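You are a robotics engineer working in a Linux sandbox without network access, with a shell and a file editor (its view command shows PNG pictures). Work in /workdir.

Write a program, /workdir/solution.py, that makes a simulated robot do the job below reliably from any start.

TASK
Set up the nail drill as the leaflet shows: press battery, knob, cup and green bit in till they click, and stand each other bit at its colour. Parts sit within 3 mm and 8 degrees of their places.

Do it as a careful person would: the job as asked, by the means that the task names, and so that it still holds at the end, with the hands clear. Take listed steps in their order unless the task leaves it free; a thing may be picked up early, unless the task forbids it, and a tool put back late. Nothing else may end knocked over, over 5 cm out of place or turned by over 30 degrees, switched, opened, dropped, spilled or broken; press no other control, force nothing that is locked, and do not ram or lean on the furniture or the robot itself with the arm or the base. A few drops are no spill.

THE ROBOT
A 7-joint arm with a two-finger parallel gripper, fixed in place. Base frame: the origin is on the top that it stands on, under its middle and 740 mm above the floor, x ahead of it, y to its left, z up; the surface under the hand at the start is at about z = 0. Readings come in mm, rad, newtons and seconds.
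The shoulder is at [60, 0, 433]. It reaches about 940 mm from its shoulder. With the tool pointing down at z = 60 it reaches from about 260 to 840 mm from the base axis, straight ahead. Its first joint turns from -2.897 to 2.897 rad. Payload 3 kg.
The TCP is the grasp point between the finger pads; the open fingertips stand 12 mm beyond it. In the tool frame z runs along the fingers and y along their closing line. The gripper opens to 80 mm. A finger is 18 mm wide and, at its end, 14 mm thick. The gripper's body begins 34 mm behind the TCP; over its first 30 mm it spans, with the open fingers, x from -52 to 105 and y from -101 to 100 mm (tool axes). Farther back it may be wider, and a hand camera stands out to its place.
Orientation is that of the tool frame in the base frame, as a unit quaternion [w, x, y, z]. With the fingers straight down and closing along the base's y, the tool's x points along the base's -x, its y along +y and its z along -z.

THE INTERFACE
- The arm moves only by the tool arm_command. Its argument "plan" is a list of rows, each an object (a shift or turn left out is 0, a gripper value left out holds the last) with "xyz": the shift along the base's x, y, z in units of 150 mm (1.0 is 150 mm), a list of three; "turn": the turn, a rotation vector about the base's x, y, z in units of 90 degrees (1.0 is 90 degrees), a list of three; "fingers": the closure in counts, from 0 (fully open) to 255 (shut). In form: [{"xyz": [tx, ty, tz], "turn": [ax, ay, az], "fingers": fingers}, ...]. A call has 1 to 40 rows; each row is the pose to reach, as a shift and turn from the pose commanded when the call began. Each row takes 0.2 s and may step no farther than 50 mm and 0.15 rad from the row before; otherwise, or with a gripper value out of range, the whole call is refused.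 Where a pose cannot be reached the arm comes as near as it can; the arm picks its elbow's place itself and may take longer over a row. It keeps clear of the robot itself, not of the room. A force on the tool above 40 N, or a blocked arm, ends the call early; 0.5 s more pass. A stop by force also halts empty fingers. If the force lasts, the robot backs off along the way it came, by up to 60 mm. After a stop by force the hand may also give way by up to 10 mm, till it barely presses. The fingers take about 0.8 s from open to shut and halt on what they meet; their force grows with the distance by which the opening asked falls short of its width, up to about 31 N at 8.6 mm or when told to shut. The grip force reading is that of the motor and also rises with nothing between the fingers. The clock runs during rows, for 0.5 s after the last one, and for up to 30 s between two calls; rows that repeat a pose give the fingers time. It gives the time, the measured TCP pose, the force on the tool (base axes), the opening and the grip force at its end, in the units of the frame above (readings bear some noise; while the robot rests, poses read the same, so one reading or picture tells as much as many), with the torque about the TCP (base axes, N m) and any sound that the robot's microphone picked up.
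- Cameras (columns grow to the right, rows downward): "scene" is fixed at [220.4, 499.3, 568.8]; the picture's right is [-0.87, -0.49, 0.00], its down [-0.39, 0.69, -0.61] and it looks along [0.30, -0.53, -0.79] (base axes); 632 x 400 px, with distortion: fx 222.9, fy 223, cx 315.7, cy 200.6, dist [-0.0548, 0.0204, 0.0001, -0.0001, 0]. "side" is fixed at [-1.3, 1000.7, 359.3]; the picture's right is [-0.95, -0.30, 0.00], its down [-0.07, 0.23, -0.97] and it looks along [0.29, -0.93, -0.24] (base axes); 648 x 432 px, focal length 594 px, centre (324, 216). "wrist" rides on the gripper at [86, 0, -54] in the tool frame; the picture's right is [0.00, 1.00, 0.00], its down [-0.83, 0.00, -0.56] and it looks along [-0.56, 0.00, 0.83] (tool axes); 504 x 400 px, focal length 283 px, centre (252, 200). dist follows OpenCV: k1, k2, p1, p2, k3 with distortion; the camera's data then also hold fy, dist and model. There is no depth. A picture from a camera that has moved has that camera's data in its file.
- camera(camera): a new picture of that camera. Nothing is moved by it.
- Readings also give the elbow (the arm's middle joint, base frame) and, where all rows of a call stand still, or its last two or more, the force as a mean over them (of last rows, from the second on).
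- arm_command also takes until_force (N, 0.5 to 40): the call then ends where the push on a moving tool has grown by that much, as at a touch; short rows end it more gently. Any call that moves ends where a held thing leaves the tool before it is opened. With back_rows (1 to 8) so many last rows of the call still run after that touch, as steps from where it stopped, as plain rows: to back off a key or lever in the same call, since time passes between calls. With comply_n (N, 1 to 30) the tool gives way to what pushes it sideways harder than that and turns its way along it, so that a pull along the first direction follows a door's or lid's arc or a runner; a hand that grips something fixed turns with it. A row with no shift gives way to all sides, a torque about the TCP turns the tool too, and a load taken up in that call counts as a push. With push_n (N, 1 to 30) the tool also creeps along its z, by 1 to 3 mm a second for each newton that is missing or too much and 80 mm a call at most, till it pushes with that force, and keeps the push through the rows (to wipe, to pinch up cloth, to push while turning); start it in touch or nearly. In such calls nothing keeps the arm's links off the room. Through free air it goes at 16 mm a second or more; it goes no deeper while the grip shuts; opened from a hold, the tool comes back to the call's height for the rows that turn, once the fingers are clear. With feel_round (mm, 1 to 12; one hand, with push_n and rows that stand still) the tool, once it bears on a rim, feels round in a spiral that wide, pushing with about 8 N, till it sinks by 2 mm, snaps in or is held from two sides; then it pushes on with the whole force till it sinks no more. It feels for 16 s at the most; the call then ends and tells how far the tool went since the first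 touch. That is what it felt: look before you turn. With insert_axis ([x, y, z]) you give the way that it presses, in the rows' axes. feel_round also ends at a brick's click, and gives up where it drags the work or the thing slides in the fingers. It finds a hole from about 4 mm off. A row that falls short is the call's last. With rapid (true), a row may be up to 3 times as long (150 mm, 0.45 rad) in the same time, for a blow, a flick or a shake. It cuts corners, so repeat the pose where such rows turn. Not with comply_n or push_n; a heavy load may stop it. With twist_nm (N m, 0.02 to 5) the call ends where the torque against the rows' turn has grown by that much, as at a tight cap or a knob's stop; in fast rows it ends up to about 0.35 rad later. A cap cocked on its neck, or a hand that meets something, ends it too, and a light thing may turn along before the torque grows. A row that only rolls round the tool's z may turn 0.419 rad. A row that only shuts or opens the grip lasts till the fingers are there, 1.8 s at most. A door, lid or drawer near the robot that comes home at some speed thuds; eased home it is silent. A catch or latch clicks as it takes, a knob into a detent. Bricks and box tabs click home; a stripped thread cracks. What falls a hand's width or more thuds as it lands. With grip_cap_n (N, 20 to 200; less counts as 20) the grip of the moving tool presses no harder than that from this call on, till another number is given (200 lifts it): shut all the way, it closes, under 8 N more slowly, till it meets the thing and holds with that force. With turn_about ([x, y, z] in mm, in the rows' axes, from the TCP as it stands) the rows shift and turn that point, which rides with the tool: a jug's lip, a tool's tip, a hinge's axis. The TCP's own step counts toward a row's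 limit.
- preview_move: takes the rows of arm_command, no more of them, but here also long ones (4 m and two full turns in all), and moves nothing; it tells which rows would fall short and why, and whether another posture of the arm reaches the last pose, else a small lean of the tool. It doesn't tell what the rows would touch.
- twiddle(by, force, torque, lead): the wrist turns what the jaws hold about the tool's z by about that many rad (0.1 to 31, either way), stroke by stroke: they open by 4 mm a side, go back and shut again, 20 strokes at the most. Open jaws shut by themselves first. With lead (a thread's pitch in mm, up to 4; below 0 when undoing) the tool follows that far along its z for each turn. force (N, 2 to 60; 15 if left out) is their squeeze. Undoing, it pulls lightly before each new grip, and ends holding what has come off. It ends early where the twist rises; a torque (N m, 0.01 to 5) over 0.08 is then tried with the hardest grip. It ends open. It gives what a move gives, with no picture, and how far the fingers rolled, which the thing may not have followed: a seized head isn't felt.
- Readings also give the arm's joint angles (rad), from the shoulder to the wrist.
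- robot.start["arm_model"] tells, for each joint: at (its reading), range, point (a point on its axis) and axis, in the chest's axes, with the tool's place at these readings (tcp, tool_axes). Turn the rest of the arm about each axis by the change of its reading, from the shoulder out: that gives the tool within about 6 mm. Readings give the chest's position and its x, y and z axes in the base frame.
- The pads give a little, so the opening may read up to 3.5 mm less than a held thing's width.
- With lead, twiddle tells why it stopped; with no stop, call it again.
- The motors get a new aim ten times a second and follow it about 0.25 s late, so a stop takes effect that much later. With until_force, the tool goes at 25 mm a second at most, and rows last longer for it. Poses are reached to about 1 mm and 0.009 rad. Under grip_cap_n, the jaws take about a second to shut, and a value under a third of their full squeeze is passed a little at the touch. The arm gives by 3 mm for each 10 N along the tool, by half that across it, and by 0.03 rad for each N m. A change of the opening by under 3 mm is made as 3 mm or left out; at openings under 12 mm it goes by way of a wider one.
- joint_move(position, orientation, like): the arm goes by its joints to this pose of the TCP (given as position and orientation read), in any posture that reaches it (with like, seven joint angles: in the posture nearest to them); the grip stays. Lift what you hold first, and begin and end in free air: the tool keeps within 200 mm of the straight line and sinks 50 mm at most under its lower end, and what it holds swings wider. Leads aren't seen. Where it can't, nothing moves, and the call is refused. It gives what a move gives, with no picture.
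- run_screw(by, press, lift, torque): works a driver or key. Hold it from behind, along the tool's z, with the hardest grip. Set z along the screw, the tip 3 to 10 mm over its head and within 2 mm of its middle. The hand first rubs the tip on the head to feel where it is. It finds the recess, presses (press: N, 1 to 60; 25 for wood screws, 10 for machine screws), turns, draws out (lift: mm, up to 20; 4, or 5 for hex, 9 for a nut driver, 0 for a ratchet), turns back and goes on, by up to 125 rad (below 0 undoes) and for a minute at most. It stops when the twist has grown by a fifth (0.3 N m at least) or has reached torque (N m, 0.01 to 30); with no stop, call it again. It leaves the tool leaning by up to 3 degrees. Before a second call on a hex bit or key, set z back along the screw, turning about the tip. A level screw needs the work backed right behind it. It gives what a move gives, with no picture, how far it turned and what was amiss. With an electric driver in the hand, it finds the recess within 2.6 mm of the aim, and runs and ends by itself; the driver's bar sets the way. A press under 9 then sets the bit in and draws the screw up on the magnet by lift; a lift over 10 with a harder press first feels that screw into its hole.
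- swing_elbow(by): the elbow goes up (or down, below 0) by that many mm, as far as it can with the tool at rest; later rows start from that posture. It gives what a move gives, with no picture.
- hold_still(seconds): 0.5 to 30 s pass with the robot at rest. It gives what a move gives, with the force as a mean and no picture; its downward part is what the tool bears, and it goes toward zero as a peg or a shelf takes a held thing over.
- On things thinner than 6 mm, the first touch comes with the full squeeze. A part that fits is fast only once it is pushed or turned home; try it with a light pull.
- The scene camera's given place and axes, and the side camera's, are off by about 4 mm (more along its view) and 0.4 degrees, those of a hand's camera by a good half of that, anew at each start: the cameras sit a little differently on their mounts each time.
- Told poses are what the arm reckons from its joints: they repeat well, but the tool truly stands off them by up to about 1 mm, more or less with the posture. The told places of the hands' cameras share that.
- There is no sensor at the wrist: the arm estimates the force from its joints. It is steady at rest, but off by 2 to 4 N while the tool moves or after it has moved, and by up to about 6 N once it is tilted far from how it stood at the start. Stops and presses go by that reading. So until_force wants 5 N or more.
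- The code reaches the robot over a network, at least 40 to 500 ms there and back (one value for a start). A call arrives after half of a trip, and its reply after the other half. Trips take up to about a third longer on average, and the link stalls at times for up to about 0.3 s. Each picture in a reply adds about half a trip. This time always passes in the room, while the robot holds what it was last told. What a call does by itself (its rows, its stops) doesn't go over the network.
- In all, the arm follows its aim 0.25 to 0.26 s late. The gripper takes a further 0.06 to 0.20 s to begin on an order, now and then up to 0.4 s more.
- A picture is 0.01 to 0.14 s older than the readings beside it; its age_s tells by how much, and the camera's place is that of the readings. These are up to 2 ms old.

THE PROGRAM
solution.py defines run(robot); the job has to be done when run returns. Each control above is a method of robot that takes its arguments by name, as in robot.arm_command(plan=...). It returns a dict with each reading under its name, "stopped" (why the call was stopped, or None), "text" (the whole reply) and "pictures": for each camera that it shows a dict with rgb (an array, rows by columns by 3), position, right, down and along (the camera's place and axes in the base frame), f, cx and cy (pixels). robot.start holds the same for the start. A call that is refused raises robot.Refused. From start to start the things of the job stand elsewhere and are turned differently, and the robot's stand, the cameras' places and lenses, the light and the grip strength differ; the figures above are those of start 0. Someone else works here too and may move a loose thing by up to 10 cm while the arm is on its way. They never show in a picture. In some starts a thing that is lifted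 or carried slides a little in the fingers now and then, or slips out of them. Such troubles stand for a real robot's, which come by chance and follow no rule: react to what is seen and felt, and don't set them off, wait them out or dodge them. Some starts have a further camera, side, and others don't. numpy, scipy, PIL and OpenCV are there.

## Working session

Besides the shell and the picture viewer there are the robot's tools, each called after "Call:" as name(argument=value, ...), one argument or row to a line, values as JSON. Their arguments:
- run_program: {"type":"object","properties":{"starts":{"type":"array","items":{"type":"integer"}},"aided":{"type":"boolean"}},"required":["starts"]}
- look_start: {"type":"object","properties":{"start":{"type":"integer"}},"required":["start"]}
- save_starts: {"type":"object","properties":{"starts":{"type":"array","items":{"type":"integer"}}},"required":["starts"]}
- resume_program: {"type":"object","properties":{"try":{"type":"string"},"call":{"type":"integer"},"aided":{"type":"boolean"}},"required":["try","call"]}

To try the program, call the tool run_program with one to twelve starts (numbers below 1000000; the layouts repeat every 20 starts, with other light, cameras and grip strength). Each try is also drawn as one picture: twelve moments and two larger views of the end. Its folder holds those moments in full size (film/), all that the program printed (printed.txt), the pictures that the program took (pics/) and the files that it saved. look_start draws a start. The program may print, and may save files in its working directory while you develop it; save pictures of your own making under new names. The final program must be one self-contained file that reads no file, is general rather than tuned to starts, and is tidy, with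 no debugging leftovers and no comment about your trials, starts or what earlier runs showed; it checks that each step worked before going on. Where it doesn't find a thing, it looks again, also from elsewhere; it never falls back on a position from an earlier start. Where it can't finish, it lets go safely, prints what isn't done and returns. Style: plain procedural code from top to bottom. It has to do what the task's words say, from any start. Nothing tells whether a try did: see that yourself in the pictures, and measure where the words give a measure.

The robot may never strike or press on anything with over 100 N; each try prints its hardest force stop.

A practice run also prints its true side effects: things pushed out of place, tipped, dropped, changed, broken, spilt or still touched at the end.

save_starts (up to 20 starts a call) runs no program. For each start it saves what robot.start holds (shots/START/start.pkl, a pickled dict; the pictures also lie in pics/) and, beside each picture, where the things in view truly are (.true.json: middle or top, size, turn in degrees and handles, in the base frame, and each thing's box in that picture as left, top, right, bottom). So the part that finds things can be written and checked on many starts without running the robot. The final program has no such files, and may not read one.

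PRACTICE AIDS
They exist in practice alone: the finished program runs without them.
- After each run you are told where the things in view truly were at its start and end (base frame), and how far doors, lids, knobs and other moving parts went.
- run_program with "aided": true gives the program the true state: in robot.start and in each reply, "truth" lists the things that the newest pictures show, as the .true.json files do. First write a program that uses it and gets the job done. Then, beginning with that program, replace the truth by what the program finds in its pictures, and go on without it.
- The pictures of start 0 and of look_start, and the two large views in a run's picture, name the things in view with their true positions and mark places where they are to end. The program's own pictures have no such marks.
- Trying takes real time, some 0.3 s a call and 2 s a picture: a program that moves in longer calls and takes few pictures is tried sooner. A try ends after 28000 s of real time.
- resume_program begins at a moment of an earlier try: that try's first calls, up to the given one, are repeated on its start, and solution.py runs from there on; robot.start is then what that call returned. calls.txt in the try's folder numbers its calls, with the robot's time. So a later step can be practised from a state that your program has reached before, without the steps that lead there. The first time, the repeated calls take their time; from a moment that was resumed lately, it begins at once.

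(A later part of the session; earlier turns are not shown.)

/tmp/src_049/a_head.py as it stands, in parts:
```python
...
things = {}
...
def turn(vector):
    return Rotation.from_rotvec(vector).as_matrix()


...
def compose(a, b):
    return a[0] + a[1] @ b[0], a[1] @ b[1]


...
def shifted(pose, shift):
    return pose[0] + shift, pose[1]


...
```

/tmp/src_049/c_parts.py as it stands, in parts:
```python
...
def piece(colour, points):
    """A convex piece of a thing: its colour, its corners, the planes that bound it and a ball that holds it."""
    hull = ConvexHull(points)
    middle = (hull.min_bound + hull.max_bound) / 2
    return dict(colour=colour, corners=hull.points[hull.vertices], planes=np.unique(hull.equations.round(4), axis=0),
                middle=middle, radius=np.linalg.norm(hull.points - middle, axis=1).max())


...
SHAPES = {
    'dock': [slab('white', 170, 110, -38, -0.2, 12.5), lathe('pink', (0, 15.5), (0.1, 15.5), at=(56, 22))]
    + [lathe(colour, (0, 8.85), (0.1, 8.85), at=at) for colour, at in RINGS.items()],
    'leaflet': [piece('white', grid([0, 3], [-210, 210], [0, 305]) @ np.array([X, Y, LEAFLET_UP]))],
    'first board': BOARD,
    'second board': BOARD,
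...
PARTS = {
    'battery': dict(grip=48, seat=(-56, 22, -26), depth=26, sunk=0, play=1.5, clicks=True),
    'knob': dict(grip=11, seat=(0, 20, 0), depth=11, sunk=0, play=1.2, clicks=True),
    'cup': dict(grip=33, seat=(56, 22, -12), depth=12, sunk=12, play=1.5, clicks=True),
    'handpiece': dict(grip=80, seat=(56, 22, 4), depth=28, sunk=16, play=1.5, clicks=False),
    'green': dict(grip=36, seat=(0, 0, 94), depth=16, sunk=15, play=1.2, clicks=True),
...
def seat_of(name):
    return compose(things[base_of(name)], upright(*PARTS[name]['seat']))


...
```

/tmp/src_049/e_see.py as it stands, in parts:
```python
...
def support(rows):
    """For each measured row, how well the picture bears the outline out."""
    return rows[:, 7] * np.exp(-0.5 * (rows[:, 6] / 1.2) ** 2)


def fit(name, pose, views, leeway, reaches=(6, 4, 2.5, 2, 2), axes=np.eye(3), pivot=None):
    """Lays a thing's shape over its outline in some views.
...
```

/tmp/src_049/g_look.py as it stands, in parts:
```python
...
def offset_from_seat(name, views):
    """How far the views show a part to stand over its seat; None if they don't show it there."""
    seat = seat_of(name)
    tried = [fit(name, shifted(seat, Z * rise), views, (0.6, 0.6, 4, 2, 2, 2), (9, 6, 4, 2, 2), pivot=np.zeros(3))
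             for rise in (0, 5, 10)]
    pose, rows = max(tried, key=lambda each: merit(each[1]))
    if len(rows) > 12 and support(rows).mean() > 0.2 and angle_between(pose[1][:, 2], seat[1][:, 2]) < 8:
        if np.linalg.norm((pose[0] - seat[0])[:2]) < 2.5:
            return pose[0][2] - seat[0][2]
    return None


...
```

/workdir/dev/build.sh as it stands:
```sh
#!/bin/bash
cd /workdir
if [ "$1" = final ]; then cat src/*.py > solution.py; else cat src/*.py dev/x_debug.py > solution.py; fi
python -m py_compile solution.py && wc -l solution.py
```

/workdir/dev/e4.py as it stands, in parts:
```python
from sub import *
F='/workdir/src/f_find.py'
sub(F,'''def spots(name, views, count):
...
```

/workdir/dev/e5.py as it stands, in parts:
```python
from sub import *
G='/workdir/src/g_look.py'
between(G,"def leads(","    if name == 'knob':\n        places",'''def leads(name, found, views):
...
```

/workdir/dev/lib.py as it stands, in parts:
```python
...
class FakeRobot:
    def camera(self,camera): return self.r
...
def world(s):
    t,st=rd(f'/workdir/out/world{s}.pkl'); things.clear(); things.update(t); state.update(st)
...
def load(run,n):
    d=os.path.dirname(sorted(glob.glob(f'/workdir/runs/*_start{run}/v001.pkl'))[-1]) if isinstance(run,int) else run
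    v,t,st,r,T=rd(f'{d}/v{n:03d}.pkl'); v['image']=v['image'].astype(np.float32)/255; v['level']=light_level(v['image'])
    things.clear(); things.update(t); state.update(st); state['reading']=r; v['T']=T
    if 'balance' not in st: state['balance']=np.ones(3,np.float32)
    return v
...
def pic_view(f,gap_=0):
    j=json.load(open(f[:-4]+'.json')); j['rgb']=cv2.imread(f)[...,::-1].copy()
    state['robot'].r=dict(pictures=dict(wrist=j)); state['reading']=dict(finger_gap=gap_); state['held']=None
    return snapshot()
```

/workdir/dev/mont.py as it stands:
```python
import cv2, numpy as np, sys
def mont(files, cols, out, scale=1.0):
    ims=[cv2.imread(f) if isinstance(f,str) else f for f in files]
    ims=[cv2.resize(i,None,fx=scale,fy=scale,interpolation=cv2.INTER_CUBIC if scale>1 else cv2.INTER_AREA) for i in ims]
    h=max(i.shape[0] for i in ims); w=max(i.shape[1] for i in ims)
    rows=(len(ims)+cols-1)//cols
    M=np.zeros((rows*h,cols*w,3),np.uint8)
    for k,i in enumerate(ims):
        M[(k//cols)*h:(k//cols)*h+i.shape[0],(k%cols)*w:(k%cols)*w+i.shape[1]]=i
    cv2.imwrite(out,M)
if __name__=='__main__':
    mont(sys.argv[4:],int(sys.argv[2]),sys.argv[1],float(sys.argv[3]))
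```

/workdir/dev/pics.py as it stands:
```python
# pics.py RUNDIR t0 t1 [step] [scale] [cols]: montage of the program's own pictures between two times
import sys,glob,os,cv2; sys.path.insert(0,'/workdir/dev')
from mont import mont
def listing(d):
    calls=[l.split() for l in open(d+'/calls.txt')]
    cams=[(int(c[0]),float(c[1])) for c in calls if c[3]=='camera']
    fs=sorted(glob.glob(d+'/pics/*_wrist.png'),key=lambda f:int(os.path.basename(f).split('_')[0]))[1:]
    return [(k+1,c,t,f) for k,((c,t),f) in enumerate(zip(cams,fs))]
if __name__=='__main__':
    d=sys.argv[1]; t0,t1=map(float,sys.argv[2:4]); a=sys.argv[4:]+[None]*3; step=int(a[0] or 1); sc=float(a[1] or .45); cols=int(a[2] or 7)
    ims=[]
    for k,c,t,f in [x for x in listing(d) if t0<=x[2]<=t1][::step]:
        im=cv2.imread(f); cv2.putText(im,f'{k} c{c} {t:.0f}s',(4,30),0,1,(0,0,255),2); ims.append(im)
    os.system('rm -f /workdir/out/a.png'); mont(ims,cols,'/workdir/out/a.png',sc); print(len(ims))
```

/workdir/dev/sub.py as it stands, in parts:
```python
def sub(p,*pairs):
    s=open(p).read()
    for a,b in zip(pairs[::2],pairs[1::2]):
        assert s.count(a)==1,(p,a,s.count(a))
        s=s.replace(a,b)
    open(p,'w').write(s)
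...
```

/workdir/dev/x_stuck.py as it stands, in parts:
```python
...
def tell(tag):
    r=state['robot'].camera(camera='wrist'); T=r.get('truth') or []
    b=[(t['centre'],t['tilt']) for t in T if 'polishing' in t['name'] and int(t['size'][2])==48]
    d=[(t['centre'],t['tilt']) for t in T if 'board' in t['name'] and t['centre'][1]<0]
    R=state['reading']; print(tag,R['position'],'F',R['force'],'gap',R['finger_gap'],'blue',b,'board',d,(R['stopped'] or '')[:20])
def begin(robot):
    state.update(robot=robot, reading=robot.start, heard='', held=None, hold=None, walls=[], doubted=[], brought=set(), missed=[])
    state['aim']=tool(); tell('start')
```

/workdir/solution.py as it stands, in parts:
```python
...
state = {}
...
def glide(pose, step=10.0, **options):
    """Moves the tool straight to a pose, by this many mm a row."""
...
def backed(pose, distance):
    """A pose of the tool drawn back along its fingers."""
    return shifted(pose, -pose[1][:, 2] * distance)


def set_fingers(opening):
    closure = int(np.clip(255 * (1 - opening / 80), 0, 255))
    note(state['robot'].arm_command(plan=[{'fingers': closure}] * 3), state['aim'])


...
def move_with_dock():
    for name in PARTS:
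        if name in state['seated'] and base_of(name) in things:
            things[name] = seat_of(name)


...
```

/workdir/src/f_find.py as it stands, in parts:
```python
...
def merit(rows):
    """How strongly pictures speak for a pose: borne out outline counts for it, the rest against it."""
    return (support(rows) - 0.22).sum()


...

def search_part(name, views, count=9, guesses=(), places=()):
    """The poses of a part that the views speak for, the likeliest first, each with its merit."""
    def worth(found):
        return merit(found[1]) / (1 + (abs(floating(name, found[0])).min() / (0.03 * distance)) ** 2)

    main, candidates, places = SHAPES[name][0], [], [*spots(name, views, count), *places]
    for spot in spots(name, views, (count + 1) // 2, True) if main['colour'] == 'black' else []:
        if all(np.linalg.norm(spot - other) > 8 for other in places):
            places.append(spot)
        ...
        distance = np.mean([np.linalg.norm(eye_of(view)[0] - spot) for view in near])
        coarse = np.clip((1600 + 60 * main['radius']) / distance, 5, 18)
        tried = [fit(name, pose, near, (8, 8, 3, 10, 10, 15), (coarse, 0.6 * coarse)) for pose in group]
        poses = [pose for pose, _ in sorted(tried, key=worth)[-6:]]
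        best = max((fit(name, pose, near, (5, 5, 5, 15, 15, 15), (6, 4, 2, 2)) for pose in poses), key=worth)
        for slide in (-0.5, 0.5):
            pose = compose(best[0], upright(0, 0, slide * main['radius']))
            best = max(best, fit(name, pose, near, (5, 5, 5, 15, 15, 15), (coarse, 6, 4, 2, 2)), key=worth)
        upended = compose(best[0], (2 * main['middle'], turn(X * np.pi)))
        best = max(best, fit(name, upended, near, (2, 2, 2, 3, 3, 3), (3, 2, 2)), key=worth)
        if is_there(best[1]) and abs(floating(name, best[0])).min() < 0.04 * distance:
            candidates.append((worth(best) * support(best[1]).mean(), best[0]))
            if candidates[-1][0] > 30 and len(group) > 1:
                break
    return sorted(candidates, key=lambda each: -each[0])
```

```bash
cd /workdir/dev && python pics.py /workdir/runs/050_start423 325 390 1 0.5 4; cat > t96.py <<'E'
from lib import *
import re
from multiprocessing import Pool
def both(name,views):
    seat=seat_of(name); mid=SHAPES[name][0]['middle']
    tried=[fit(name,shifted(seat,Z*r),views,(0.6,0.6,4,2,2,2),(9,6,4,2,2),pivot=np.zeros(3)) for r in (0,5,10)]
    pose,rows=max(tried,key=lambda e:merit(e[1]))
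    q,r2=fit(name,compose(pose,(2*mid,turn(X*np.pi))),views,(2,2,2,3,3,3),(3,2,2))
    return merit(rows),merit(r2)
def job(d):
    out=[]
    for l in open(d+'/log.txt'):
        m=re.search(r'offset_from_seat (\w+) v(\d+) c\d+ cpu\d+ (\S+)',l)
        if m and m[3]!='None':
            try:
                v=load(d,int(m[2])); out.append((m[1],*both(m[1],[v]),os.path.basename(d),int(m[2])))
            except Exception as e: pass
    return out
if __name__=='__main__':
    ds=[os.path.dirname(f) for f in sorted(glob.glob('/workdir/runs/0[34]*/v001.pkl'))]
    R=sum(Pool(os.cpu_count()).map(job,ds),[])
    for n in PARTS:
        r=sorted([x for x in R if x[0]==n],key=lambda x:x[1]-x[2])
        print(n,len(r),[(round(a),round(b),d,k) for _,a,b,d,k in r[:4]],'median',np.median([x[1]-x[2] for x in r]).round())
E
nproc; time python t96.py
```

```text
8
2
battery 51 [(29, 47, '035_start378', 60), (28, 33, '035_start378', 58), (57, 62, '035_start379', 38), (64, 68, '033_start339', 74)] median -3.0
knob 50 [(14, -14, '044_start385', 45), (41, 11, '037_start372', 67), (35, -7, '033_start333', 85), (41, -2, '035_start369', 51)] median 67.0
cup 48 [(53, 42, '036_start363', 58), (50, 39, '035_start369', 65), (51, 40, '036_start365', 59), (61, 50, '036_start373', 68)] median 14.0
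handpiece 92 [(56, 15, '035_start360', 67), (65, 23, '037_start367', 92), (63, 20, '035_start378', 84), (84, 41, '033_start333', 129)] median 64.0
green 46 [(14, -8, '034_start357', 159), (32, 8, '033_start337', 139), (27, 0, '044_start389', 82), (38, 7, '044_start398', 99)] median 43.0
black 96 [(1, 6, '034_start357', 238), (23, 26, '044_start389', 91), (28, 29, '035_start369', 96), (-2, -3, '034_start357', 259)] median 13.0
red 89 [(28, 25, '036_start372', 110), (16, 10, '035_start378', 135), (22, 11, '044_start394', 133), (18, 7, '044_start382', 102)] median 21.0
blue 77 [(15, 1, '038_start381', 101), (19, 2, '035_start361', 84), (25, 6, '044_start398', 107), (14, -8, '035_start377', 109)] median 40.0
yellow 86 [(22, 24, '044_start385', 121), (22, 21, '044_start385', 122), (26, 23, '036_start366', 122), (23, 20, '036_start366', 123)] median 12.0
real	0m25.125s
user	0m44.776s
sys	0m0.387s
```

View /workdir/out/a.png

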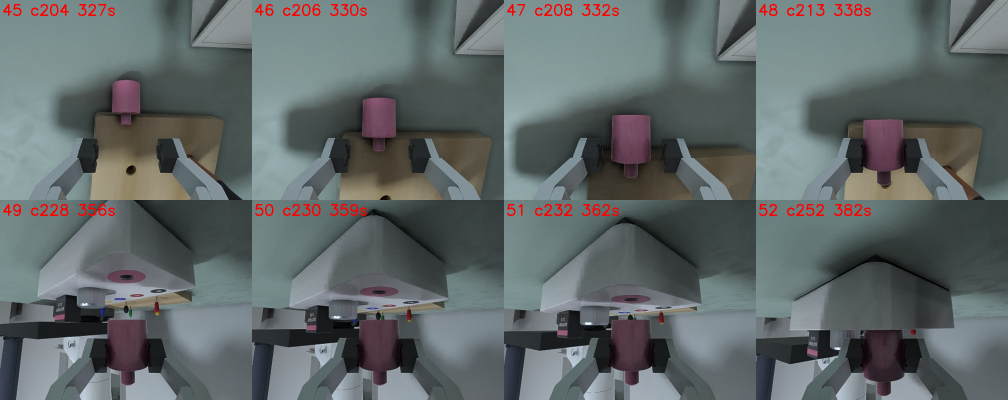

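```bash
cd /workdir && python - <<'E'
import sys; sys.path.insert(0,'dev')
from sub import *
sub('src/f_find.py','''def search_part(name''','''def fit_upended(name, pose, views):
    """Like fit, for the part turned end for end about its main piece."""
    upended = compose(pose, (2 * SHAPES[name][0]['middle'], turn(X * np.pi)))
    return fit(name, upended, views, (2, 2, 2, 3, 3, 3), (3, 2, 2))


def search_part(name''','''        upended = compose(best[0], (2 * main['middle'], turn(X * np.pi)))
        best = max(best, fit(name, upended, near, (2, 2, 2, 3, 3, 3), (3, 2, 2)), key=worth)
''','''        best = max(best, fit_upended(name, best[0], near), key=worth)
''')
sub('src/g_look.py','''    """How far the views show a part to stand over its seat; None if they don't show it there."""
''','''    """How far the views show a part to stand over its seat; None if they don't show it there, the right way up."""
''','''    pose, rows = max(tried, key=lambda each: merit(each[1]))
    if len(rows) > 12 and support(rows).mean() > 0.2 and angle''','''    pose, rows = max(tried, key=lambda each: merit(each[1]))
    if name == 'cup' and merit(fit_upended(name, pose, views)[1]) > merit(rows) + 3:
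        return None
    if len(rows) > 12 and support(rows).mean() > 0.2 and angle''')
E
cat dev/y_resume402.py; cat dev/resume.sh; cat > dev/t97.py <<'E'
from lib import *
world(423)
L=listing('/workdir/runs/050_start423'); V={k:pic_view(f,g) for k,_,t,f in L for g in [30 if k==52 else 0] if 52<=k<=54}
for n in ('battery','knob'): things[n]=seat_of(n)
for k in (52,53):
    seat=seat_of('cup'); views=[V[k]]
    tried=[fit('cup',shifted(seat,Z*r),views,(0.6,0.6,4,2,2,2),(9,6,4,2,2),pivot=np.zeros(3)) for r in (0,5,10)]
    pose,rows=max(tried,key=lambda e:merit(e[1])); print(k,merit(rows),merit(fit_upended('cup',pose,views)[1]),offset_from_seat('cup',views))
E
cd dev && python t97.py; sed -n 250,276p ../runs/050_start423/calls.txt | cut -c1-100
```

```text
_ts=take_stock
def take_stock():
    if not state['walls']:
        t,st=pickle.load(open('/workdir/out/world402.pkl','rb'))
        things.update(t); state.update({k:st[k] for k in ('walls','mat','balance','mount','seated')},calibrated=True,azimuths=[50,15,-20,-55,85],brought=set(st['seated']))
    _ts()
#!/bin/bash
# resume.sh RUNDIR N [python statements]: debug build that starts with the state saved with picture N
cd /workdir; dev/build.sh
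python - "$1" "$2" "${3:-pass}" <<'P' >> solution.py
import sys,pickle,base64,zlib
v,t,st,r,T=pickle.load(open(f'/workdir/runs/{sys.argv[1]}/v{int(sys.argv[2]):03d}.pkl','rb'))
st.pop('aim')
print(f'''
import base64,zlib
_ts=take_stock
def take_stock():
    global take_stock
    take_stock=_ts
    t,st=pickle.loads(zlib.decompress(base64.b64decode({base64.b64encode(zlib.compress(pickle.dumps((t,st))))!r})))
    things.update(t); state.update(st); state['lost']=False
    {sys.argv[3]}
''')
P
python -m py_compile solution.py
52 22.24149428744401 66.34465870148142 None
53 28.18126155374486 42.739595051274684 None
250 381.4 s arm_command
251 382.1 s arm_command
252 382.2 s camera
253 385.6 s arm_command
254 387.2 s arm_command
255 390.1 s arm_command
256 391.9 s arm_command
257 394.5 s joint_move
258 396.1 s joint_move
259 397.2 s joint_move
260 400.5 s arm_command
261 401.5 s arm_command
262 402.4 s arm_command
263 403.4 s arm_command
264 404.4 s arm_command
265 405.4 s arm_command
266 406.4 s arm_command
267 407.3 s arm_command
268 408.3 s arm_command
269 409.3 s arm_command
270 410.3 s arm_command
271 411.2 s arm_command
272 412.2 s arm_command
273 414.8 s arm_command
274 414.9 s camera
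275 416.8 s arm_command
276 420.1 s joint_move
```

```bash
cd /workdir && dev/build.sh && cat >> solution.py <<'E'
_ts=take_stock
def take_stock():
    if not state['walls']:
        t,st=pickle.load(open('/workdir/out/world423.pkl','rb'))
        things.update(t); state.update({k:st[k] for k in ('walls','mat','balance','mount')},seated=['battery','knob'],calibrated=True,azimuths=[50,15,-20,85],brought={'battery','knob','cup'})
        move_with_dock()
    _ts()
E
python -m py_compile solution.py
```

```text
1993 solution.py
```

Call:
resume_program(
  try="050_start423",
  call=274,
)

```text
start 423: the program ran to its end; ended at 1212 s after 568 calls; force stops 0; side effects: none; picture: runs/051_start423/film.png
truly, at the start (base frame, mm): nail drill dock middle [335.0, 217.0, 26.0], turned 8.0 degrees; drill handpiece middle [331.0, 461.0, 59.0], turned 84.0 degrees; polishing bit middle [290.0, -12.0, 28.0], turned 90.0 degrees; polishing bit middle [170.0, 69.0, 29.0], turned 90.0 degrees; polishing bit middle [329.0, 69.0, 29.0], turned 90.0 degrees; polishing bit middle [250.0, 69.0, 27.0], turned 90.0 degrees; drill battery pack middle [219.0, 543.0, 49.0], turned -76.0 degrees; speed knob middle [236.0, 466.0, 29.0], turned 84.0 degrees; handpiece cup middle [414.0, 542.0, 21.0], turned 3.0 degrees; polishing bit middle [205.0, -11.0, 30.0], turned 90.0 degrees; nail drill parts board middle [250.0, 29.0, 10.0], turned -90.0 degrees; nail drill leaflet middle [579.0, 243.0, 133.0], turned -89.0 degrees
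truly, at the end (base frame, mm): nail drill dock middle [335.0, 218.0, 26.0], turned 8.0 degrees; drill handpiece middle [388.0, 247.0, 99.0], turned -5.0 degrees; polishing bit middle [293.0, 175.0, 45.0], turned -170.0 degrees; polishing bit middle [324.0, 180.0, 46.0], turned -29.0 degrees; polishing bit middle [356.0, 184.0, 46.0], turned -113.0 degrees; polishing bit middle [387.0, 188.0, 44.0], turned 3.0 degrees; drill battery pack middle [277.0, 232.0, 44.0], turned 8.0 degrees; speed knob middle [332.0, 237.0, 49.0], turned -50.0 degrees; handpiece cup middle [387.0, 247.0, 50.0], turned 96.0 degrees; polishing bit middle [388.0, 247.0, 163.0], turned 116.0 degrees; nail drill parts board middle [250.0, 29.0, 10.0], turned -90.0 degrees; nail drill leaflet middle [579.0, 243.0, 133.0], turned -89.0 degrees
Trouble: the yellow slipped out of the fingers.
The nail drill is set up.
cpu 307 pictures 105
```

```bash
cd /workdir && ls runs | awk -F'start' '($2%20)==15' ; for d in $(ls runs | awk -F'start' '($2%20)==15'); do echo "== $d"; head -c 1500 runs/$d/printed.txt; done; python - <<'E'
import json
for t in json.load(open('/workdir/shots/15/pics/000_scene.true.json'))['things']: print({k:v for k,v in t.items() if k not in('box',)})
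E
```

```text
010_start115
022_start275
024_start295
025_start295
026_start295
027_start295
028_start295
029_start315
030_start315
031_start315
049_start415
== 010_start115
== 022_start275
Trouble: the dock is not where it was.
Trouble: the hand was held up on its way.
Trouble: the blue slipped out of the fingers.
Trouble: the red is not where it was.
Trouble: the yellow is not where it was.
Trouble: the yellow slipped out of the fingers.
Trouble: the blue is not where it was.
Trouble: the yellow is not where it was.
Trouble: the hand was held up on its way.
Trouble: the hand was held up on its way.
Trouble: the blue slipped out of the fingers.
Trouble: the handpiece is not where it was.
Trouble: the handpiece or its place was not found.
Trouble: the handpiece or its place was not found.
Trouble: the handpiece or its place was not found.
Trouble: the handpiece or its place was not found.
Trouble: the handpiece or its place was not found.
Trouble: the handpiece or its place was not found.
Trouble: the handpiece or its place was not found.
Not done: handpiece, blue, yellow
cpu 488 pictures 256
== 024_start295
at grasp (array([200.5, -55.3,  42.4]), array([[ 1. ,  0. , -0.3],
       [ 0. , -1. , -0. ],
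       [-0.3,  0. , -1. ]]))
== 025_start295
start [200.4, -55.3, 42.4] F [0.7, 0.1, 0.9] gap 26.1 blue [([199.0, -55.0, 30.0], 0)] board [([265.0, -97.0, 10.0], 0)] 
shut [200.6, -55.2, 41.6] F [-0.6, 0.6, -0.8] gap 11.4 blue [([200.0, -55.0, 27.0], 3)] board [([264.0, -100.0, 10.0], 0)] 
0 [200.2, -55.4, 43.3] F [0.0, 1.1, 0.3] gap 11.1 blue [([202.0, -55.0, 24.0], 8)] board [([264.0, -102.0, 11.0], 0)] 
1 [200.0, -56.1, 47.4] F [-1.1, -1.4, 1.9] gap 8.7 blue [([198.0, -56.0, 24.0], 2)] board [([259.0, -104.0, 14.0], 2)] 
2 [200.8, -55.6, 50.3] F [0.7, -5.7, -7.2] gap 7.5 blue [([197.0, -56.0, 24.0], 2)] board [([257.0, -105.0, 14.0], 2)] 
3 [200.5, -55.4, 52.6] F [0.2, -1.0, 12.7] gap 6.3 blue [([195.0, -56.0, 24.0], 2)] board [([257.0, -103.0, 14.0], 2)] 
4 [199.5, -55.5, 54.2] F [0.2, -8.0, -4.0] gap 5.7 blue [([193.0, -57.0, 24.0], 2)] board [([255.0, -103.0, 14.0], 2)] 
5 [200.0, -56.9, 56.2] F [-1.0, 1.0, 7.5] gap 4.5 blue [([190.0, -57.0, 24.0], 1)] board [([253.0, -102.0, 14.0], 1)] 
6 [201.1, -56.6, 57.2] F [-0.2, 0.3, 1.1] gap 0.0 blue [([184.0, -61.0, 24.0], 2)] board [([248.0, -105.0, 14.0], 2)] stopped in row 1: th
7 [200.8, -56.6, 59.1] F [0.2, -0.4, 1.3] gap 0.0 blue [([185.0, -62.0, 24.0], 2)] board [([249.0, -105.0, 14.0], 2)] 
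8 [200.8, -56.8, 61.3] F [-0.3, 0.9, 1.7] gap 0.0 blue [([185.0, -62.0, 24.0], 2)] board [([249.0, -105.0, 14.0], 2)] 
9 [200.8, -56.6, 63.2] F [-0.9, 0.4, 0.7] gap 0.0 blue [([185.0, -62.0, 24.0], 2)] board [([249.0, -105.0, 14.0], 2)] 
10 [201.1, -56.7, 65.5] F [-0.8, 0.6, 0.== 026_start295
start [200.5, -55.2, 42.3] F [0.7, 0.1, 0.9] gap 26.1 blue [([199.0, -55.0, 30.0], 0)] board [([265.0, -97.0, 10.0], 0)] 
near [200.5, -55.2, 42.3] F [0.6, 0.2, 0.9] gap 15.0 blue [([199.0, -55.0, 30.0], 0)] board [([265.0, -97.0, 10.0], 0)] 
up [200.6, -54.9, 67.6] F [-0.5, 1.3, 0.0] gap 0.0 blue [([200.0, -54.0, 27.0], 4)] board [([262.0, -100.0, 10.0], 0)] stopped in row 6: th
more [200.6, -55.1, 69.3] F [-0.3, 0.4, -0.5] gap 0.0 blue [([199.0, -54.0, 27.0], 2)] board [([262.0, -100.0, 10.0], 0)] 
== 027_start295
start [200.5, -55.2, 42.3] F [0.7, 0.1, 0.9] gap 26.1 blue [([199.0, -55.0, 30.0], 0)] board [([265.0, -97.0, 10.0], 0)] 
near [200.5, -55.4, 35.3] F [0.5, 0.4, 0.2] gap 15.0 blue [([199.0, -55.0, 30.0], 0)] board [([265.0, -97.0, 10.0], 0)] 
shut [200.5, -55.3, 34.8] F [0.1, -1.1, 0.2] gap 11.4 blue [([199.0, -55.0, 26.0], 4)] board [([262.0, -101.0, 10.0], 0)] 
0 [200.1, -54.5, 40.3] F [-2.0, 5.8, -2.9] gap 10.5 blue [([196.0, -55.0, 24.0], 2)] board [([258.0, -107.0, 14.0], 2)] stopped in row 3: th
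== 028_start295
start [200.5, -55.2, 42.3] F [0.7, 0.1, 0.9] gap 26.1 blue [([199.0, -55.0, 30.0], 0)] board [([265.0, -97.0, 10.0], 0)] 
1 [200.2, -52.7, 47.7] F [-0.2, 0.9, 0.2] gap 18.0 blue [([199.0, -55.0, 30.0], 0)] board [([265.0, -97.0, 10.0], 0)] 
1 [200.3, -50.3, 47.8] F [0.2, 0.7, 0.0] gap 18.0 blue [([201.0, -53.0, 30.0], 0)] board [([265.0, -95.0, 10.0], 0)] 
1 [200.4, -47.5, 48.0] F [-0.1, -0.1, 1.0] gap 18.0 blue [([203.0, -50.0, 29.0], 2)] board [([266.0, -94.0, 10.0], 0)] 
1 [200.5, -45.5, 47.8] F [-0.5, 0.4, 1.0] gap 18.0 blue [([203.0, -48.0, 30.0], 2)] board [([266.0, -92.0, 10.0], 0)] 
1 [200.3, -42.6, 48.0] F [-0.1, -0.5, 1.4] gap 18.0 blue [([203.0, -45.0, 29.0], 1)] board [([267.0, -90.0, 10.0], 0)] 
1 [200.0, -40.5, 47.4] F [0.4, -0.6, 0.6] gap 18.0 blue [([204.0, -43.0, 29.0], 1)] board [([267.0, -89.0, 10.0], 0)] 
1 [200.4, -37.9, 47.7] F [0.3, -0.4, 1.7] gap 18.0 blue [([206.0, -40.0, 29.0], 2)] board [([268.0, -87.0, 10.0], 0)] 
-1 [200.5, -40.4, 47.6] F [0.2, -0.7, 1.7] gap 18.0 blue [([206.0, -40.0, 29.0], 2)] board [([268.0, -87.0, 10.0], 0)] 
-1 [200.4, -42.7, 47.6] F [-0.4, 0.3, 1.7] gap 18.0 blue [([205.0, -40.0, 29.0], 1)] board [([268.0, -87.0, 10.0], 0)] 
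-1 [200.2, -44.9, 47.5] F [-1.3, 0.2, 0.7] gap 18.0 blue [([202.0, -42.0, 29.0], 1)] board [([267.0, -89.0, 10.0], 0)] 
-1 [200.2, -48.1, 47.4] F [0.1, 0.6, 0.7] gap 18.0 blue [([200.0, -45.0, 29.0], 2)] board [([266.0, -90.0, 10.0], 0)] 
-1 [200.6, -50.1, 48.5] F [0.9, 0.3, 1.2] gap 18.0 blue [([200.0,== 029_start315
Trouble: the cup slipped out of the fingers.
Trouble: the blue did not come away.
Trouble: the yellow is not where it was.
Trouble: the blue or its place was not found.
Trouble: the blue or its place was not found.
Trouble: the blue or its place was not found.
Trouble: the blue or its place was not found.
Not done: blue
cpu 475 pictures 201
== 030_start315
start [199.9, -55.8, 42.3] F [0.4, 0.3, -1.6] gap 25.0 blue [([199.0, -55.0, 30.0], 0)] board [([265.0, -97.0, 10.0], 0)] 
shut [199.8, -55.7, 41.8] F [0.8, -0.6, -0.9] gap 11.5 blue [([199.0, -55.0, 27.0], 3)] board [([263.0, -99.0, 10.0], 0)] 
up3 [199.0, -56.2, 46.4] F [0.2, 6.2, 11.1] gap 9.3 blue [([198.0, -56.0, 24.0], 5)] board [([262.0, -101.0, 10.0], 0)] 
twist0 [198.8, -56.3, 50.8] F [2.6, -19.2, -17.0] gap 7.7 blue [([191.0, -58.0, 24.0], 1)] board [([259.0, -99.0, 14.0], 2)] stopped in row 5: th
   torque [-2.73, 0.12, 0.68]
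up8 [198.8, -59.7, 58.8] F [2.2, -1.2, 1.5] gap 0.0 blue [([189.0, -59.0, 24.0], 2)] board [([257.0, -99.0, 13.0], 1)] stopped in row 3: th
== 031_start315
start [199.9, -55.8, 42.3] F [0.4, 0.3, -1.6] gap 25.0 blue [([199.0, -55.0, 30.0], 0)] board [([265.0, -97.0, 10.0], 0)] 
deep [199.0, -55.9, 36.9] F [0.4, -0.2, 0.0] gap 25.0 blue [([199.0, -55.0, 30.0], 0)] board [([265.0, -97.0, 10.0], 0)] 
14 [199.0, -55.9, 36.9] F [0.5, -0.1, 0.0] gap 13.8 blue [([199.0, -55.0, 30.0], 0)] board [([265.0, -97.0, 10.0], 0)] 
10.5 [199.9, -55.9, 36.0] F [-0.8, 4.2, -0.3] gap 11.8 blue [([198.0, -55.0, 26.0], 1)] board [([263.0, -98.0, 10.0], 0)] 
wait [200.2, -56.2, 38.9] F [-0.6, -2.0, 5.7] gap 11.5 blue [([193.0, -55.0, 24.0], 6)] board [([258.0, -100.0, 13.0], 1)] the force on the too
up2 [200.0, -55.2, 41.3] F [0.7, 1.6, 6.5] gap 10.2 blue [([191.0, -54.0, 24.0], 2)] board [([256.0, -99.0, 14.0], 2)] stopped in row 1: th
wait [199.6, -55.4, 39.9] F [0.8, 0.4, 1.0] gap 10.9 blue [([179.0, -57.0, 24.0], 3)] board [([246.0, -101.0, 14.0], 2)] 
up2 [199.8, -55.5, 41.9] F [0.9, 0.7, -0.3] gap 10.9 blue [([179.0, -57.0, 24.0], 3)] board [([246.0, -101.0, 14.0], 2)] 
wait [199.8, -55.5, 41.9] F [0.7, 0.8, -0.3] gap 10.9 blue [([179.0, -57.0, 24.0], 3)] board [([246.0, -101.0, 14.0], 2)] 
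up2 [199.8, -55.3, 43.8] F [0.5, -0.1, -0.4] gap 10.9 blue [([179.0, -57.0, 24.0], 3)] board [([246.0, -101.0, 14.0], 2)] 
wait [199.9, -55.3, 43.8] F [0.5, 0.0, -0.3] gap 10.9 blue [([179.0, -57.0, 24.0], 3)] board [([246.0, -101.0, 14.0], 2)] 
up2 [199.9, -55.2, 45.7] F [-0.1, -0.3, 0.1] gap 10.9 blue [([179.0, -57.0, 24.0], 3)] board [([246.0, -101.0, 14.0== 049_start415
Trouble: the knob is not where it was.
Trouble: the green slipped out of the fingers.
Trouble: the black is not seen in the fingers.
Trouble: the black is not seen in the fingers.
Trouble: the red is not where it was.
Trouble: the blue is not where it was.
Trouble: the blue slipped out of the fingers.
Trouble: the first board is not where it was.
Trouble: the yellow is not where it was.
Trouble: the red is not where it was.
Trouble: the blue slipped out of the fingers.
Trouble: the yellow is not where it was.
Trouble: the black is not where it was.
Trouble: the red is not where it was.
Trouble: the hand was held up on its way.
Trouble: the blue slipped out of the fingers.
Trouble: the blue is not where it was.
Trouble: the hand was held up on its way.
Trouble: the hand was held up on its way.
Trouble: the hand was held up on its way.
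Trouble: the blue is not where it was.
Trouble: the hand was held up on its way.
Not done: black, blue
{'name': 'nail drill dock', 'centre': [316.0, 149.0, 26.0], 'size': [170.0, 110.0, 51.0], 'yaw': 9.0, 'tilt': 0, 'foot_top_z': [0.0, 51.0]}
{'name': 'drill handpiece', 'centre': [315.0, 324.0, 59.0], 'size': [20.0, 20.0, 110.0], 'yaw': 100.0, 'tilt': 0, 'foot_top_z': [4.0, 114.0]}
{'name': 'polishing bit', 'centre': [302.0, -140.0, 28.0], 'size': [10.0, 10.0, 46.0], 'yaw': 86.0, 'tilt': 3, 'foot_top_z': [5.0, 51.0]}
{'name': 'polishing bit', 'centre': [199.0, -55.0, 30.0], 'size': [12.0, 12.0, 48.0], 'yaw': -9.0, 'tilt': 0, 'foot_top_z': [6.0, 54.0]}
{'name': 'polishing bit', 'centre': [347.0, -62.0, 29.0], 'size': [10.0, 10.0, 47.0], 'yaw': 86.0, 'tilt': 3, 'foot_top_z': [5.0, 52.0]}
{'name': 'polishing bit', 'centre': [268.0, -57.0, 27.0], 'size': [13.0, 13.0, 44.0], 'yaw': 86.0, 'tilt': 0, 'foot_top_z': [5.0, 49.0]}
{'name': 'drill battery pack', 'centre': [184.0, 372.0, 49.0], 'size': [35.0, 21.0, 58.0], 'yaw': -60.0, 'tilt': 0, 'foot_top_z': [20.0, 78.0]}
{'name': 'speed knob', 'centre': [222.0, 302.0, 29.0], 'size': [30.0, 29.0, 18.0], 'yaw': 100.0, 'tilt': 0, 'foot_top_z': [20.0, 38.0]}
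{'name': 'handpiece cup', 'centre': [423.0, 388.0, 15.0], 'size': [30.0, 30.0, 44.0], 'yaw': -114.0, 'tilt': 90, 'foot_top_z': [0.0, 30.0]}
{'name': 'polishing bit', 'centre': [217.0, -133.0, 30.0], 'size': [10.0, 10.0, 49.0], 'yaw': 86.0, 'tilt': 0, 'foot_top_z': [5.0, 54.0]}
{'name': 'nail drill leaflet', 'centre': [562.0, 51.0, 133.0], 'size': [420.0, 193.0, 265.0], 'yaw': -91.0, 'tilt': 0, 'foot_top_z': [0.0, 265.0]}
{'name': 'nail drill parts board', 'centre': [249.0, 348.0, 10.0], 'size': [170.0, 240.0, 20.0], 'yaw': -80.0, 'tilt': 0, 'foot_top_z': [0.0, 20.0]}
```

```bash
cd /workdir && cut -c1-150 runs/028_start295/printed.txt | sed -n 8,60p; echo; cut -c1-150 runs/031_start315/printed.txt | tail -8;  cut -c1-150 runs/027_start295/printed.txt; ls runs/024_start295 runs/029_start315 | head -20; cat runs/024_start295/calls.txt | tail -5; tail -3 runs/030_start315/calls.txt; ls runs/031_start315/pics
```

```text
1 [200.4, -37.9, 47.7] F [0.3, -0.4, 1.7] gap 18.0 blue [([206.0, -40.0, 29.0], 2)] board [([268.0, -87.0, 10.0], 0)] 
-1 [200.5, -40.4, 47.6] F [0.2, -0.7, 1.7] gap 18.0 blue [([206.0, -40.0, 29.0], 2)] board [([268.0, -87.0, 10.0], 0)] 
-1 [200.4, -42.7, 47.6] F [-0.4, 0.3, 1.7] gap 18.0 blue [([205.0, -40.0, 29.0], 1)] board [([268.0, -87.0, 10.0], 0)] 
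-1 [200.2, -44.9, 47.5] F [-1.3, 0.2, 0.7] gap 18.0 blue [([202.0, -42.0, 29.0], 1)] board [([267.0, -89.0, 10.0], 0)] 
-1 [200.2, -48.1, 47.4] F [0.1, 0.6, 0.7] gap 18.0 blue [([200.0, -45.0, 29.0], 2)] board [([266.0, -90.0, 10.0], 0)] 
-1 [200.6, -50.1, 48.5] F [0.9, 0.3, 1.2] gap 18.0 blue [([200.0, -48.0, 29.0], 0)] board [([265.0, -92.0, 10.0], 0)] 
-1 [200.5, -52.4, 48.4] F [0.6, 0.2, 0.4] gap 18.0 blue [([199.0, -49.0, 29.0], 2)] board [([265.0, -93.0, 10.0], 0)] 
-1 [200.6, -55.3, 48.2] F [0.6, -0.2, 0.5] gap 18.0 blue [([198.0, -52.0, 29.0], 2)] board [([264.0, -95.0, 10.0], 0)] 
-1 [200.7, -57.3, 48.1] F [0.7, 0.1, 0.7] gap 18.0 blue [([199.0, -54.0, 29.0], 0)] board [([264.0, -96.0, 10.0], 0)] 
-1 [200.2, -60.2, 48.0] F [0.6, 0.6, 0.3] gap 18.0 blue [([195.0, -56.0, 28.0], 4)] board [([264.0, -98.0, 10.0], 0)] 
-1 [200.4, -63.0, 48.2] F [-0.2, 0.7, -1.0] gap 18.0 blue [([195.0, -60.0, 28.0], 6)] board [([263.0, -100.0, 10.0], 0)] 
-1 [200.2, -65.2, 48.1] F [-0.6, 0.6, -1.1] gap 18.0 blue [([202.0, -62.0, 28.0], 1)] board [([263.0, -101.0, 10.0], 0)] 
-1 [200.4, -68.0, 48.0] F [0.2, 0.3, 0.3] gap 18.0 blue [([201.0, -65.0, 28.0], 1)] board [([262.0, -103.0, 10.0], 0)] 
-1 [200.6, -69.9, 48.0] F [-0.1, 0.3, -0.2] gap 18.0 blue [([195.0, -67.0, 28.0], 3)] board [([262.0, -104.0, 10.0], 0)] 
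-1 [200.4, -72.9, 47.7] F [-0.3, 0.2, -0.2] gap 18.0 blue [([196.0, -69.0, 28.0], 3)] board [([261.0, -106.0, 10.0], 0)] 

up2 [199.8, -55.3, 43.8] F [0.5, -0.1, -0.4] gap 10.9 blue [([179.0, -57.0, 24.0], 3)] board [([246.0, -101.0, 14.0], 2)] 
wait [199.9, -55.3, 43.8] F [0.5, 0.0, -0.3] gap 10.9 blue [([179.0, -57.0, 24.0], 3)] board [([246.0, -101.0, 14.0], 2)] 
up2 [199.9, -55.2, 45.7] F [-0.1, -0.3, 0.1] gap 10.9 blue [([179.0, -57.0, 24.0], 3)] board [([246.0, -101.0, 14.0], 2)] 
wait [199.9, -55.2, 45.7] F [0.0, -0.4, 0.0] gap 10.9 blue [([179.0, -57.0, 24.0], 3)] board [([246.0, -101.0, 14.0], 2)] 
up2 [199.9, -55.4, 47.9] F [0.2, -0.2, 0.0] gap 10.9 blue [([179.0, -57.0, 24.0], 3)] board [([246.0, -101.0, 14.0], 2)] 
wait [199.9, -55.4, 47.8] F [0.2, -0.2, -0.2] gap 10.9 blue [([179.0, -57.0, 24.0], 3)] board [([246.0, -101.0, 14.0], 2)] 
up2 [199.8, -55.5, 50.0] F [0.5, 0.3, -0.7] gap 10.9 blue [([179.0, -57.0, 24.0], 3)] board [([246.0, -101.0, 14.0], 2)] 
wait [199.8, -55.5, 49.9] F [0.5, 0.3, -0.6] gap 10.9 blue [([179.0, -57.0, 24.0], 3)] board [([246.0, -101.0, 14.0], 2)] 
start [200.5, -55.2, 42.3] F [0.7, 0.1, 0.9] gap 26.1 blue [([199.0, -55.0, 30.0], 0)] board [([265.0, -97.0, 10.0], 0)] 
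near [200.5, -55.4, 35.3] F [0.5, 0.4, 0.2] gap 15.0 blue [([199.0, -55.0, 30.0], 0)] board [([265.0, -97.0, 10.0], 0)] 
shut [200.5, -55.3, 34.8] F [0.1, -1.1, 0.2] gap 11.4 blue [([199.0, -55.0, 26.0], 4)] board [([262.0, -101.0, 10.0], 0)] 
0 [200.1, -54.5, 40.3] F [-2.0, 5.8, -2.9] gap 10.5 blue [([196.0, -55.0, 24.0], 2)] board [([258.0, -107.0, 14.0], 2)] stopped in row 3: th
runs/024_start295:
calls.txt
film
film.png
log.txt
pics
printed.txt
solution.py
v001.pkl
v002.pkl
v003.pkl
v004.pkl
v005.pkl
v006.pkl
v007.pkl
v008.pkl
v009.pkl
v010.pkl
v011.pkl
v012.pkl
119 275.4 s camera
120 277.7 s arm_command
121 278.2 s camera
122 279.9 s arm_command
123 280.3 s camera
517 932.9 s camera
518 934.1 s arm_command
519 934.3 s camera
563_wrist.json
563_wrist.png
565_wrist.json
565_wrist.png
567_wrist.json
567_wrist.png
569_wrist.json
569_wrist.png
571_wrist.json
571_wrist.png
573_wrist.json
573_wrist.png
575_wrist.json
575_wrist.png
577_wrist.json
577_wrist.png
579_wrist.json
579_wrist.png
581_wrist.json
581_wrist.png
583_wrist.json
583_wrist.png
585_wrist.json
585_wrist.png
587_wrist.json
587_wrist.png
589_wrist.json
589_wrist.png
591_wrist.json
591_wrist.png
594_wrist.json
594_wrist.png
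596_wrist.json
596_wrist.png
```

```bash
cd /workdir && cp -r src /tmp/src_051 && cat src/d_move.py; tail -22 runs/028_start295/solution.py; head -3 runs/028_start295/calls.txt; sed -n 118,128p runs/028_start295/calls.txt
```

```text
# ---------------------------------------------------------------- moving

def tool():
    w, x, y, z = state['reading']['orientation']
    return np.array(state['reading']['position'], float), Rotation.from_quat([x, y, z, w]).as_matrix()


def joints():
    return np.array(state['reading']['joint angles'], float)


def gap():
    return state['reading']['finger_gap']


def tool_at(posture):
    position, rotation = link_frames(posture[None])[6]
    return position[0], rotation[0]


def note(reply, aim):
    """Keeps a move's readings and the pose that the arm is now told to hold; true if the move ran to its end."""
    state['reading'] = reply
    state['heard'] += str(reply.get('heard') or '')
    fell_short = np.linalg.norm(tool()[0] - aim[0]) > 3 + 0.5 * np.linalg.norm(reply['force'])
    state['aim'] = tool() if reply['stopped'] or fell_short else aim
    if state['held'] and gap() < 2:
        name, state['held'], state['lost'] = state['held'], None, True
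        raise Failed(f'the {name} slipped out of the fingers')
    return not reply['stopped']


def glide(pose, step=10.0, **options):
    """Moves the tool straight to a pose, by this many mm a row."""
    position, rotation = state['aim']
    shift, twist = pose[0] - position, turn_between(rotation, pose[1])
    count = min(int(max(np.linalg.norm(shift) / step, np.linalg.norm(twist) / 0.1)) + 1, 40)
    rows = [{'xyz': (shift * share / 150).tolist(), 'turn': (twist * share / (np.pi / 2)).tolist()}
            for share in np.linspace(0, 1, count + 1)[1:]]
    return note(state['robot'].arm_command(plan=rows, **options), pose)


def feel_to(pose, step=5.0, force=8):
    """Moves the tool straight to a pose, with care; it has to arrive."""
    glide(pose, step, until_force=force)
    if np.linalg.norm(tool()[0] - pose[0]) > 2.5:
        raise Failed('the hand was held up on its way')


def backed(pose, distance):
    """A pose of the tool drawn back along its fingers."""
    return shifted(pose, -pose[1][:, 2] * distance)


def set_fingers(opening):
    closure = int(np.clip(255 * (1 - opening / 80), 0, 255))
    note(state['robot'].arm_command(plan=[{'fingers': closure}] * 3), state['aim'])


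def spare_room(postures_, blocks):
    """For each posture, how far the arm, the hand and what it holds stay from the obstacles."""
    poses = link_frames(postures_)[6]
    spare = np.minimum(hand_clearance(poses, gap(), blocks), arm_clearance(postures_, blocks))
    if state['held']:
        half = size_of(state['held']) * (0.5, 0.5, 1)
        points = apply(state['hold'], shell(-half * (1, 1, 0), half, 12))
        spare = np.minimum(spare, clearance(carried(poses, points), 0, blocks))
    return spare


def easy_postures(pose):
    """The postures for a pose that keep well off the joints' limits, and off those that the arm did not get to."""
    found = postures(pose)
    for missed in state['missed']:
        found = found[abs(found - missed).max(1) > 0.35]
    return found[(limit_room(found) > 0.1) & ~is_shaky(found)]


def between(start, end, step):
    """Postures on the straight way from one to another, no more than a step apart."""
    return np.linspace(start, end, int(abs(end - start).max() / step) + 2)[1:]


def is_clear(start, end, room):
    """Whether the straight way by the joints stays high and off all things, but near the ends of the whole journey."""
    path, (ends, groups) = between(start, end, 0.025), room
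    tips = link_frames(path)[6][0]
    apart = tips[:, None] - ends
    if (tips[:, 2] < np.minimum(110, (ends[:, 2] - 5 + np.linalg.norm(apart[..., :2], axis=2)).min(1))).any():
        return False
    for blocks, margin, spares in groups:
        needed = np.minimum(margin, (spares - 2 + margin / 200 * np.linalg.norm(apart, axis=2)).min(1))
        if not all((spare_room(path[k::4], blocks) > needed[k::4]).all() for k in range(min(4, len(path)))):
            return False
    return True


def climb(posture, room):
    """Postures that lead up from one by short clear steps, each to where there is most room."""
    found, blocks = [posture], obstacles()
    for count in range(12):
        steps = found[-1] + dice.normal(0, 0.04 + 0.015 * count, (150, 7))
        steps = np.clip(steps, JOINT_LOW + 0.06, JOINT_HIGH - 0.06)
        steps = steps[~is_shaky(steps)]
        heights = np.minimum(link_frames(steps)[6][0][:, 2], 380)
        ranks = np.argsort(3 * strain(steps) - 2 * spare_room(steps, blocks) - heights)
        found.append(next((step for step in steps[ranks[:12]] if is_clear(found[-1], step, room)), found[-1]))
    return found


def room_for(start, goal, margin):
    """What is_clear needs to know of a journey: its ends, and the obstacles with their margins and their room there."""
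    ends, groups = np.array([start, goal]), ((loose_blocks(), margin), (fixed_blocks(), margin / 2))
    return link_frames(ends)[6][0], [(blocks, width, spare_room(ends, blocks)) for blocks, width in groups]


def find_way(start, goal, room):
    """Postures between which the arm goes straight from one posture to another; None if it finds no way."""
    if is_clear(start, goal, room):
        return [start, goal]
    up, down = climb(start, room), climb(goal, room)[::-1]
    for spread in np.linspace(0, 1, 80):
        middle = (up[-1] + down[0]) / 2
        folded = np.array([middle[0] + middle[2], -0.3, 0, 2.5, 0, 1, middle[6]])
        middle += (folded - middle) * dice.uniform(0, spread) + dice.normal(0, 0.3 * spread, 7)
        middle = np.clip(middle, JOINT_LOW + 0.1, JOINT_HIGH - 0.1)
        if not is_shaky(middle[None])[0] and is_clear(up[-1], middle, room) and is_clear(middle, down[0], room):
            way, rest = [start], up[1:] + [middle] + down
            while rest:
                last = next((k for k in range(len(rest) - 1, 0, -1) if is_clear(way[-1], rest[k], room)), 0)
                way, rest = way + [rest[last]], rest[last + 1:]
            return way
    return None


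def level_way(start, goal, height):
    """Postures that take the tool across at a height, in a bow that is left to chance."""
    shares = np.linspace(0, 1, 12)[:, None]
    arch = np.sin(np.pi * shares)
    ends, rotations = link_frames(np.array([start, goal]))[6]
    line = ends[0] + shares * (ends[1] - ends[0])
    line += dice.uniform(-40, 120) * arch * unit(line * (1, 1, 0))
    line[:, 2] = np.maximum(line[:, 2], height)
    pointing = unit((1 - shares) * rotations[0, :, 2] + shares * rotations[1, :, 2] - 0.5 * arch * Z)
    path = start + shares * (goal - start) + arch * dice.normal(0, 0.3, 7)
    for _ in range(15):
        frames = link_frames(path)
        tips, along = frames[6][0], frames[6][1][:, :, 2]
        slopes = jacobians(frames)
        slopes[..., 3:] = np.cross(slopes[..., 3:], along[:, None]) / 10
        error = np.hstack([(line - tips) / 300, (pointing - along) / 10])[..., None]
        step = slopes @ np.linalg.solve(slopes.transpose(0, 2, 1) @ slopes + 0.01 * np.eye(6), error)
        path = np.clip(path + np.clip(step[..., 0], -0.2, 0.2), JOINT_LOW + 0.06, JOINT_HIGH - 0.06)
    return [start, *path[~is_shaky(path)], goal]


def track(way):
    """How long the tool's track along some postures is, and how high it leads."""
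    tips = link_frames(np.vstack([way[0], *(between(a, b, 0.1) for a, b in zip(way, way[1:]))]))[6][0]
    return np.array([np.linalg.norm(np.diff(tips, axis=0), axis=1).sum(), tips[:, 2].max()])


def find_low_way(start, goal, room):
    """The lowest and shortest of many level ways that is clear; None if none is."""
    ways = sorted((level_way(start, goal, height) for height in np.linspace(115, 320, 60)),
                  key=lambda way: track(way) @ (0.2, 1))
    return next((way for way in ways if all(is_clear(a, b, room) for a, b in zip(way, way[1:]))), None)


def strides(start, end):
    """Postures to halt at on a straight way; with a part in the hand they lie close together."""
    count = max(track([start, end])[0] / 35, abs(end - start).max() / 0.4) if state['held'] else abs(end - start).max()
    halts = np.linspace(start, end, int(count) + 2)[1:-1]
    return [*halts[~is_shaky(halts)], end]


def travel(goal):
    """Takes the arm to a posture by a clear way; false if it finds none.

    A part is carried low and slowly, so that it does not get far if it should fall.
    """
    low = [(find_low_way, 20), (find_low_way, 15)] if state['held'] else []
    for find, margin in low + [(find_way, margin) for margin in (39, 39, 28, 18)]:
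        way = find(joints(), goal, room_for(joints(), goal, margin))
        if way and all(swing(posture) for a, b in zip(way, way[1:]) for posture in strides(a, b)):
            return True
    return False


def swing(posture, halvings=3):
    """Moves straight by the joints; a move that is refused is made in halves."""
    pose = tool_at(posture)
    x, y, z, w = Rotation.from_matrix(pose[1]).as_quat()
    try:
        reply = state['robot'].joint_move(position=pose[0].tolist(), orientation=[w, x, y, z], like=posture.tolist())
    except state['robot'].Refused:
        half = (joints() + posture) / 2
        return halvings > 0 and not is_shaky(half[None])[0] and all(swing(to, halvings - 1) for to in (half, posture))
    return note(reply, pose)
    pose = tool_at(posture)
    x, y, z, w = Rotation.from_matrix(pose[1]).as_quat()
    try:
        reply = state['robot'].joint_move(position=pose[0].tolist(), orientation=[w, x, y, z], like=posture.tolist())
    except state['robot'].Refused:
        return halvings > 0 and swing((joints() + posture) / 2, halvings - 1) and swing(posture, halvings - 1)
    return note(reply, pose)

np.set_printoptions(suppress=True,linewidth=170,precision=1)
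def tell(tag):
    r=state['robot'].camera(camera='wrist'); T=r.get('truth') or []
    b=[(t['centre'],t['tilt']) for t in T if 'polishing' in t['name'] and int(t['size'][2])==48]
    d=[(t['centre'],t['tilt']) for t in T if 'board' in t['name'] and t['centre'][1]<0]
    R=state['reading']; print(tag,R['position'],'F',R['force'],'gap',R['finger_gap'],'blue',b,'board',d,(R['stopped'] or '')[:20])
def begin(robot):
    state.update(robot=robot, reading=robot.start, heard='', held=None, hold=None, walls=[], doubted=[], brought=set(), missed=[])
    state['aim']=tool(); tell('start')
def run(robot):
    begin(robot); set_fingers(18); glide(shifted(state['aim'],6*Z),2)
    for d in (1,1,1,1,1,1,1,-1,-1,-1,-1,-1,-1,-1,-1,-1,-1,-1,-1,-1,-1):
        glide(shifted(state['aim'],2.5*d*Y),1.5); tell(d)
        if state['reading']['stopped']: break
1 1.8 s arm_command
2 4.1 s joint_move
3 4.6 s camera
118 275.0 s arm_command
119 275.4 s camera
120 277.7 s arm_command
121 278.2 s camera
122 279.9 s arm_command
123 280.3 s camera
124 281.0 s camera
125 283.0 s arm_command
126 284.8 s arm_command
127 286.1 s arm_command
128 286.6 s camera
```

```bash
cd /workdir && cat src/*.py dev/x_stuck.py > solution.py && cat >> solution.py <<'E'
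def run(robot):
    begin(robot); glide(shifted(state['aim'],32*Z),5); set_fingers(0)
    glide(shifted(state['aim'],24*X),5); glide(shifted(state['aim'],-31*Z),3,until_force=6); tell('beside')
    for k in range(14):
        glide(shifted(state['aim'],2*np.array([-1,0.07,0])),1,until_force=8); tell(k)
        if state['reading']['stopped']: break
    glide(shifted(state['aim'],4*X),2); glide(shifted(state['aim'],32*Z),5); set_fingers(26); tell('off')
    r=state['robot'].camera(camera='wrist'); b=[t for t in r['truth'] if 'polishing' in t['name'] and int(t['size'][2])==48][0]
    c=np.array(b['centre'],float); goal=(c+(1.2,0,13),state['aim'][1])
    glide(backed(goal,28),5); glide(goal,3,until_force=6); tell('at'); set_fingers(0); tell('shut')
    for k in range(6):
        glide(shifted(state['aim'],5*Z),2,until_force=12); tell('up')
        if state['reading']['stopped']: break
E
python -m py_compile solution.py
```

```text
(no output)
```

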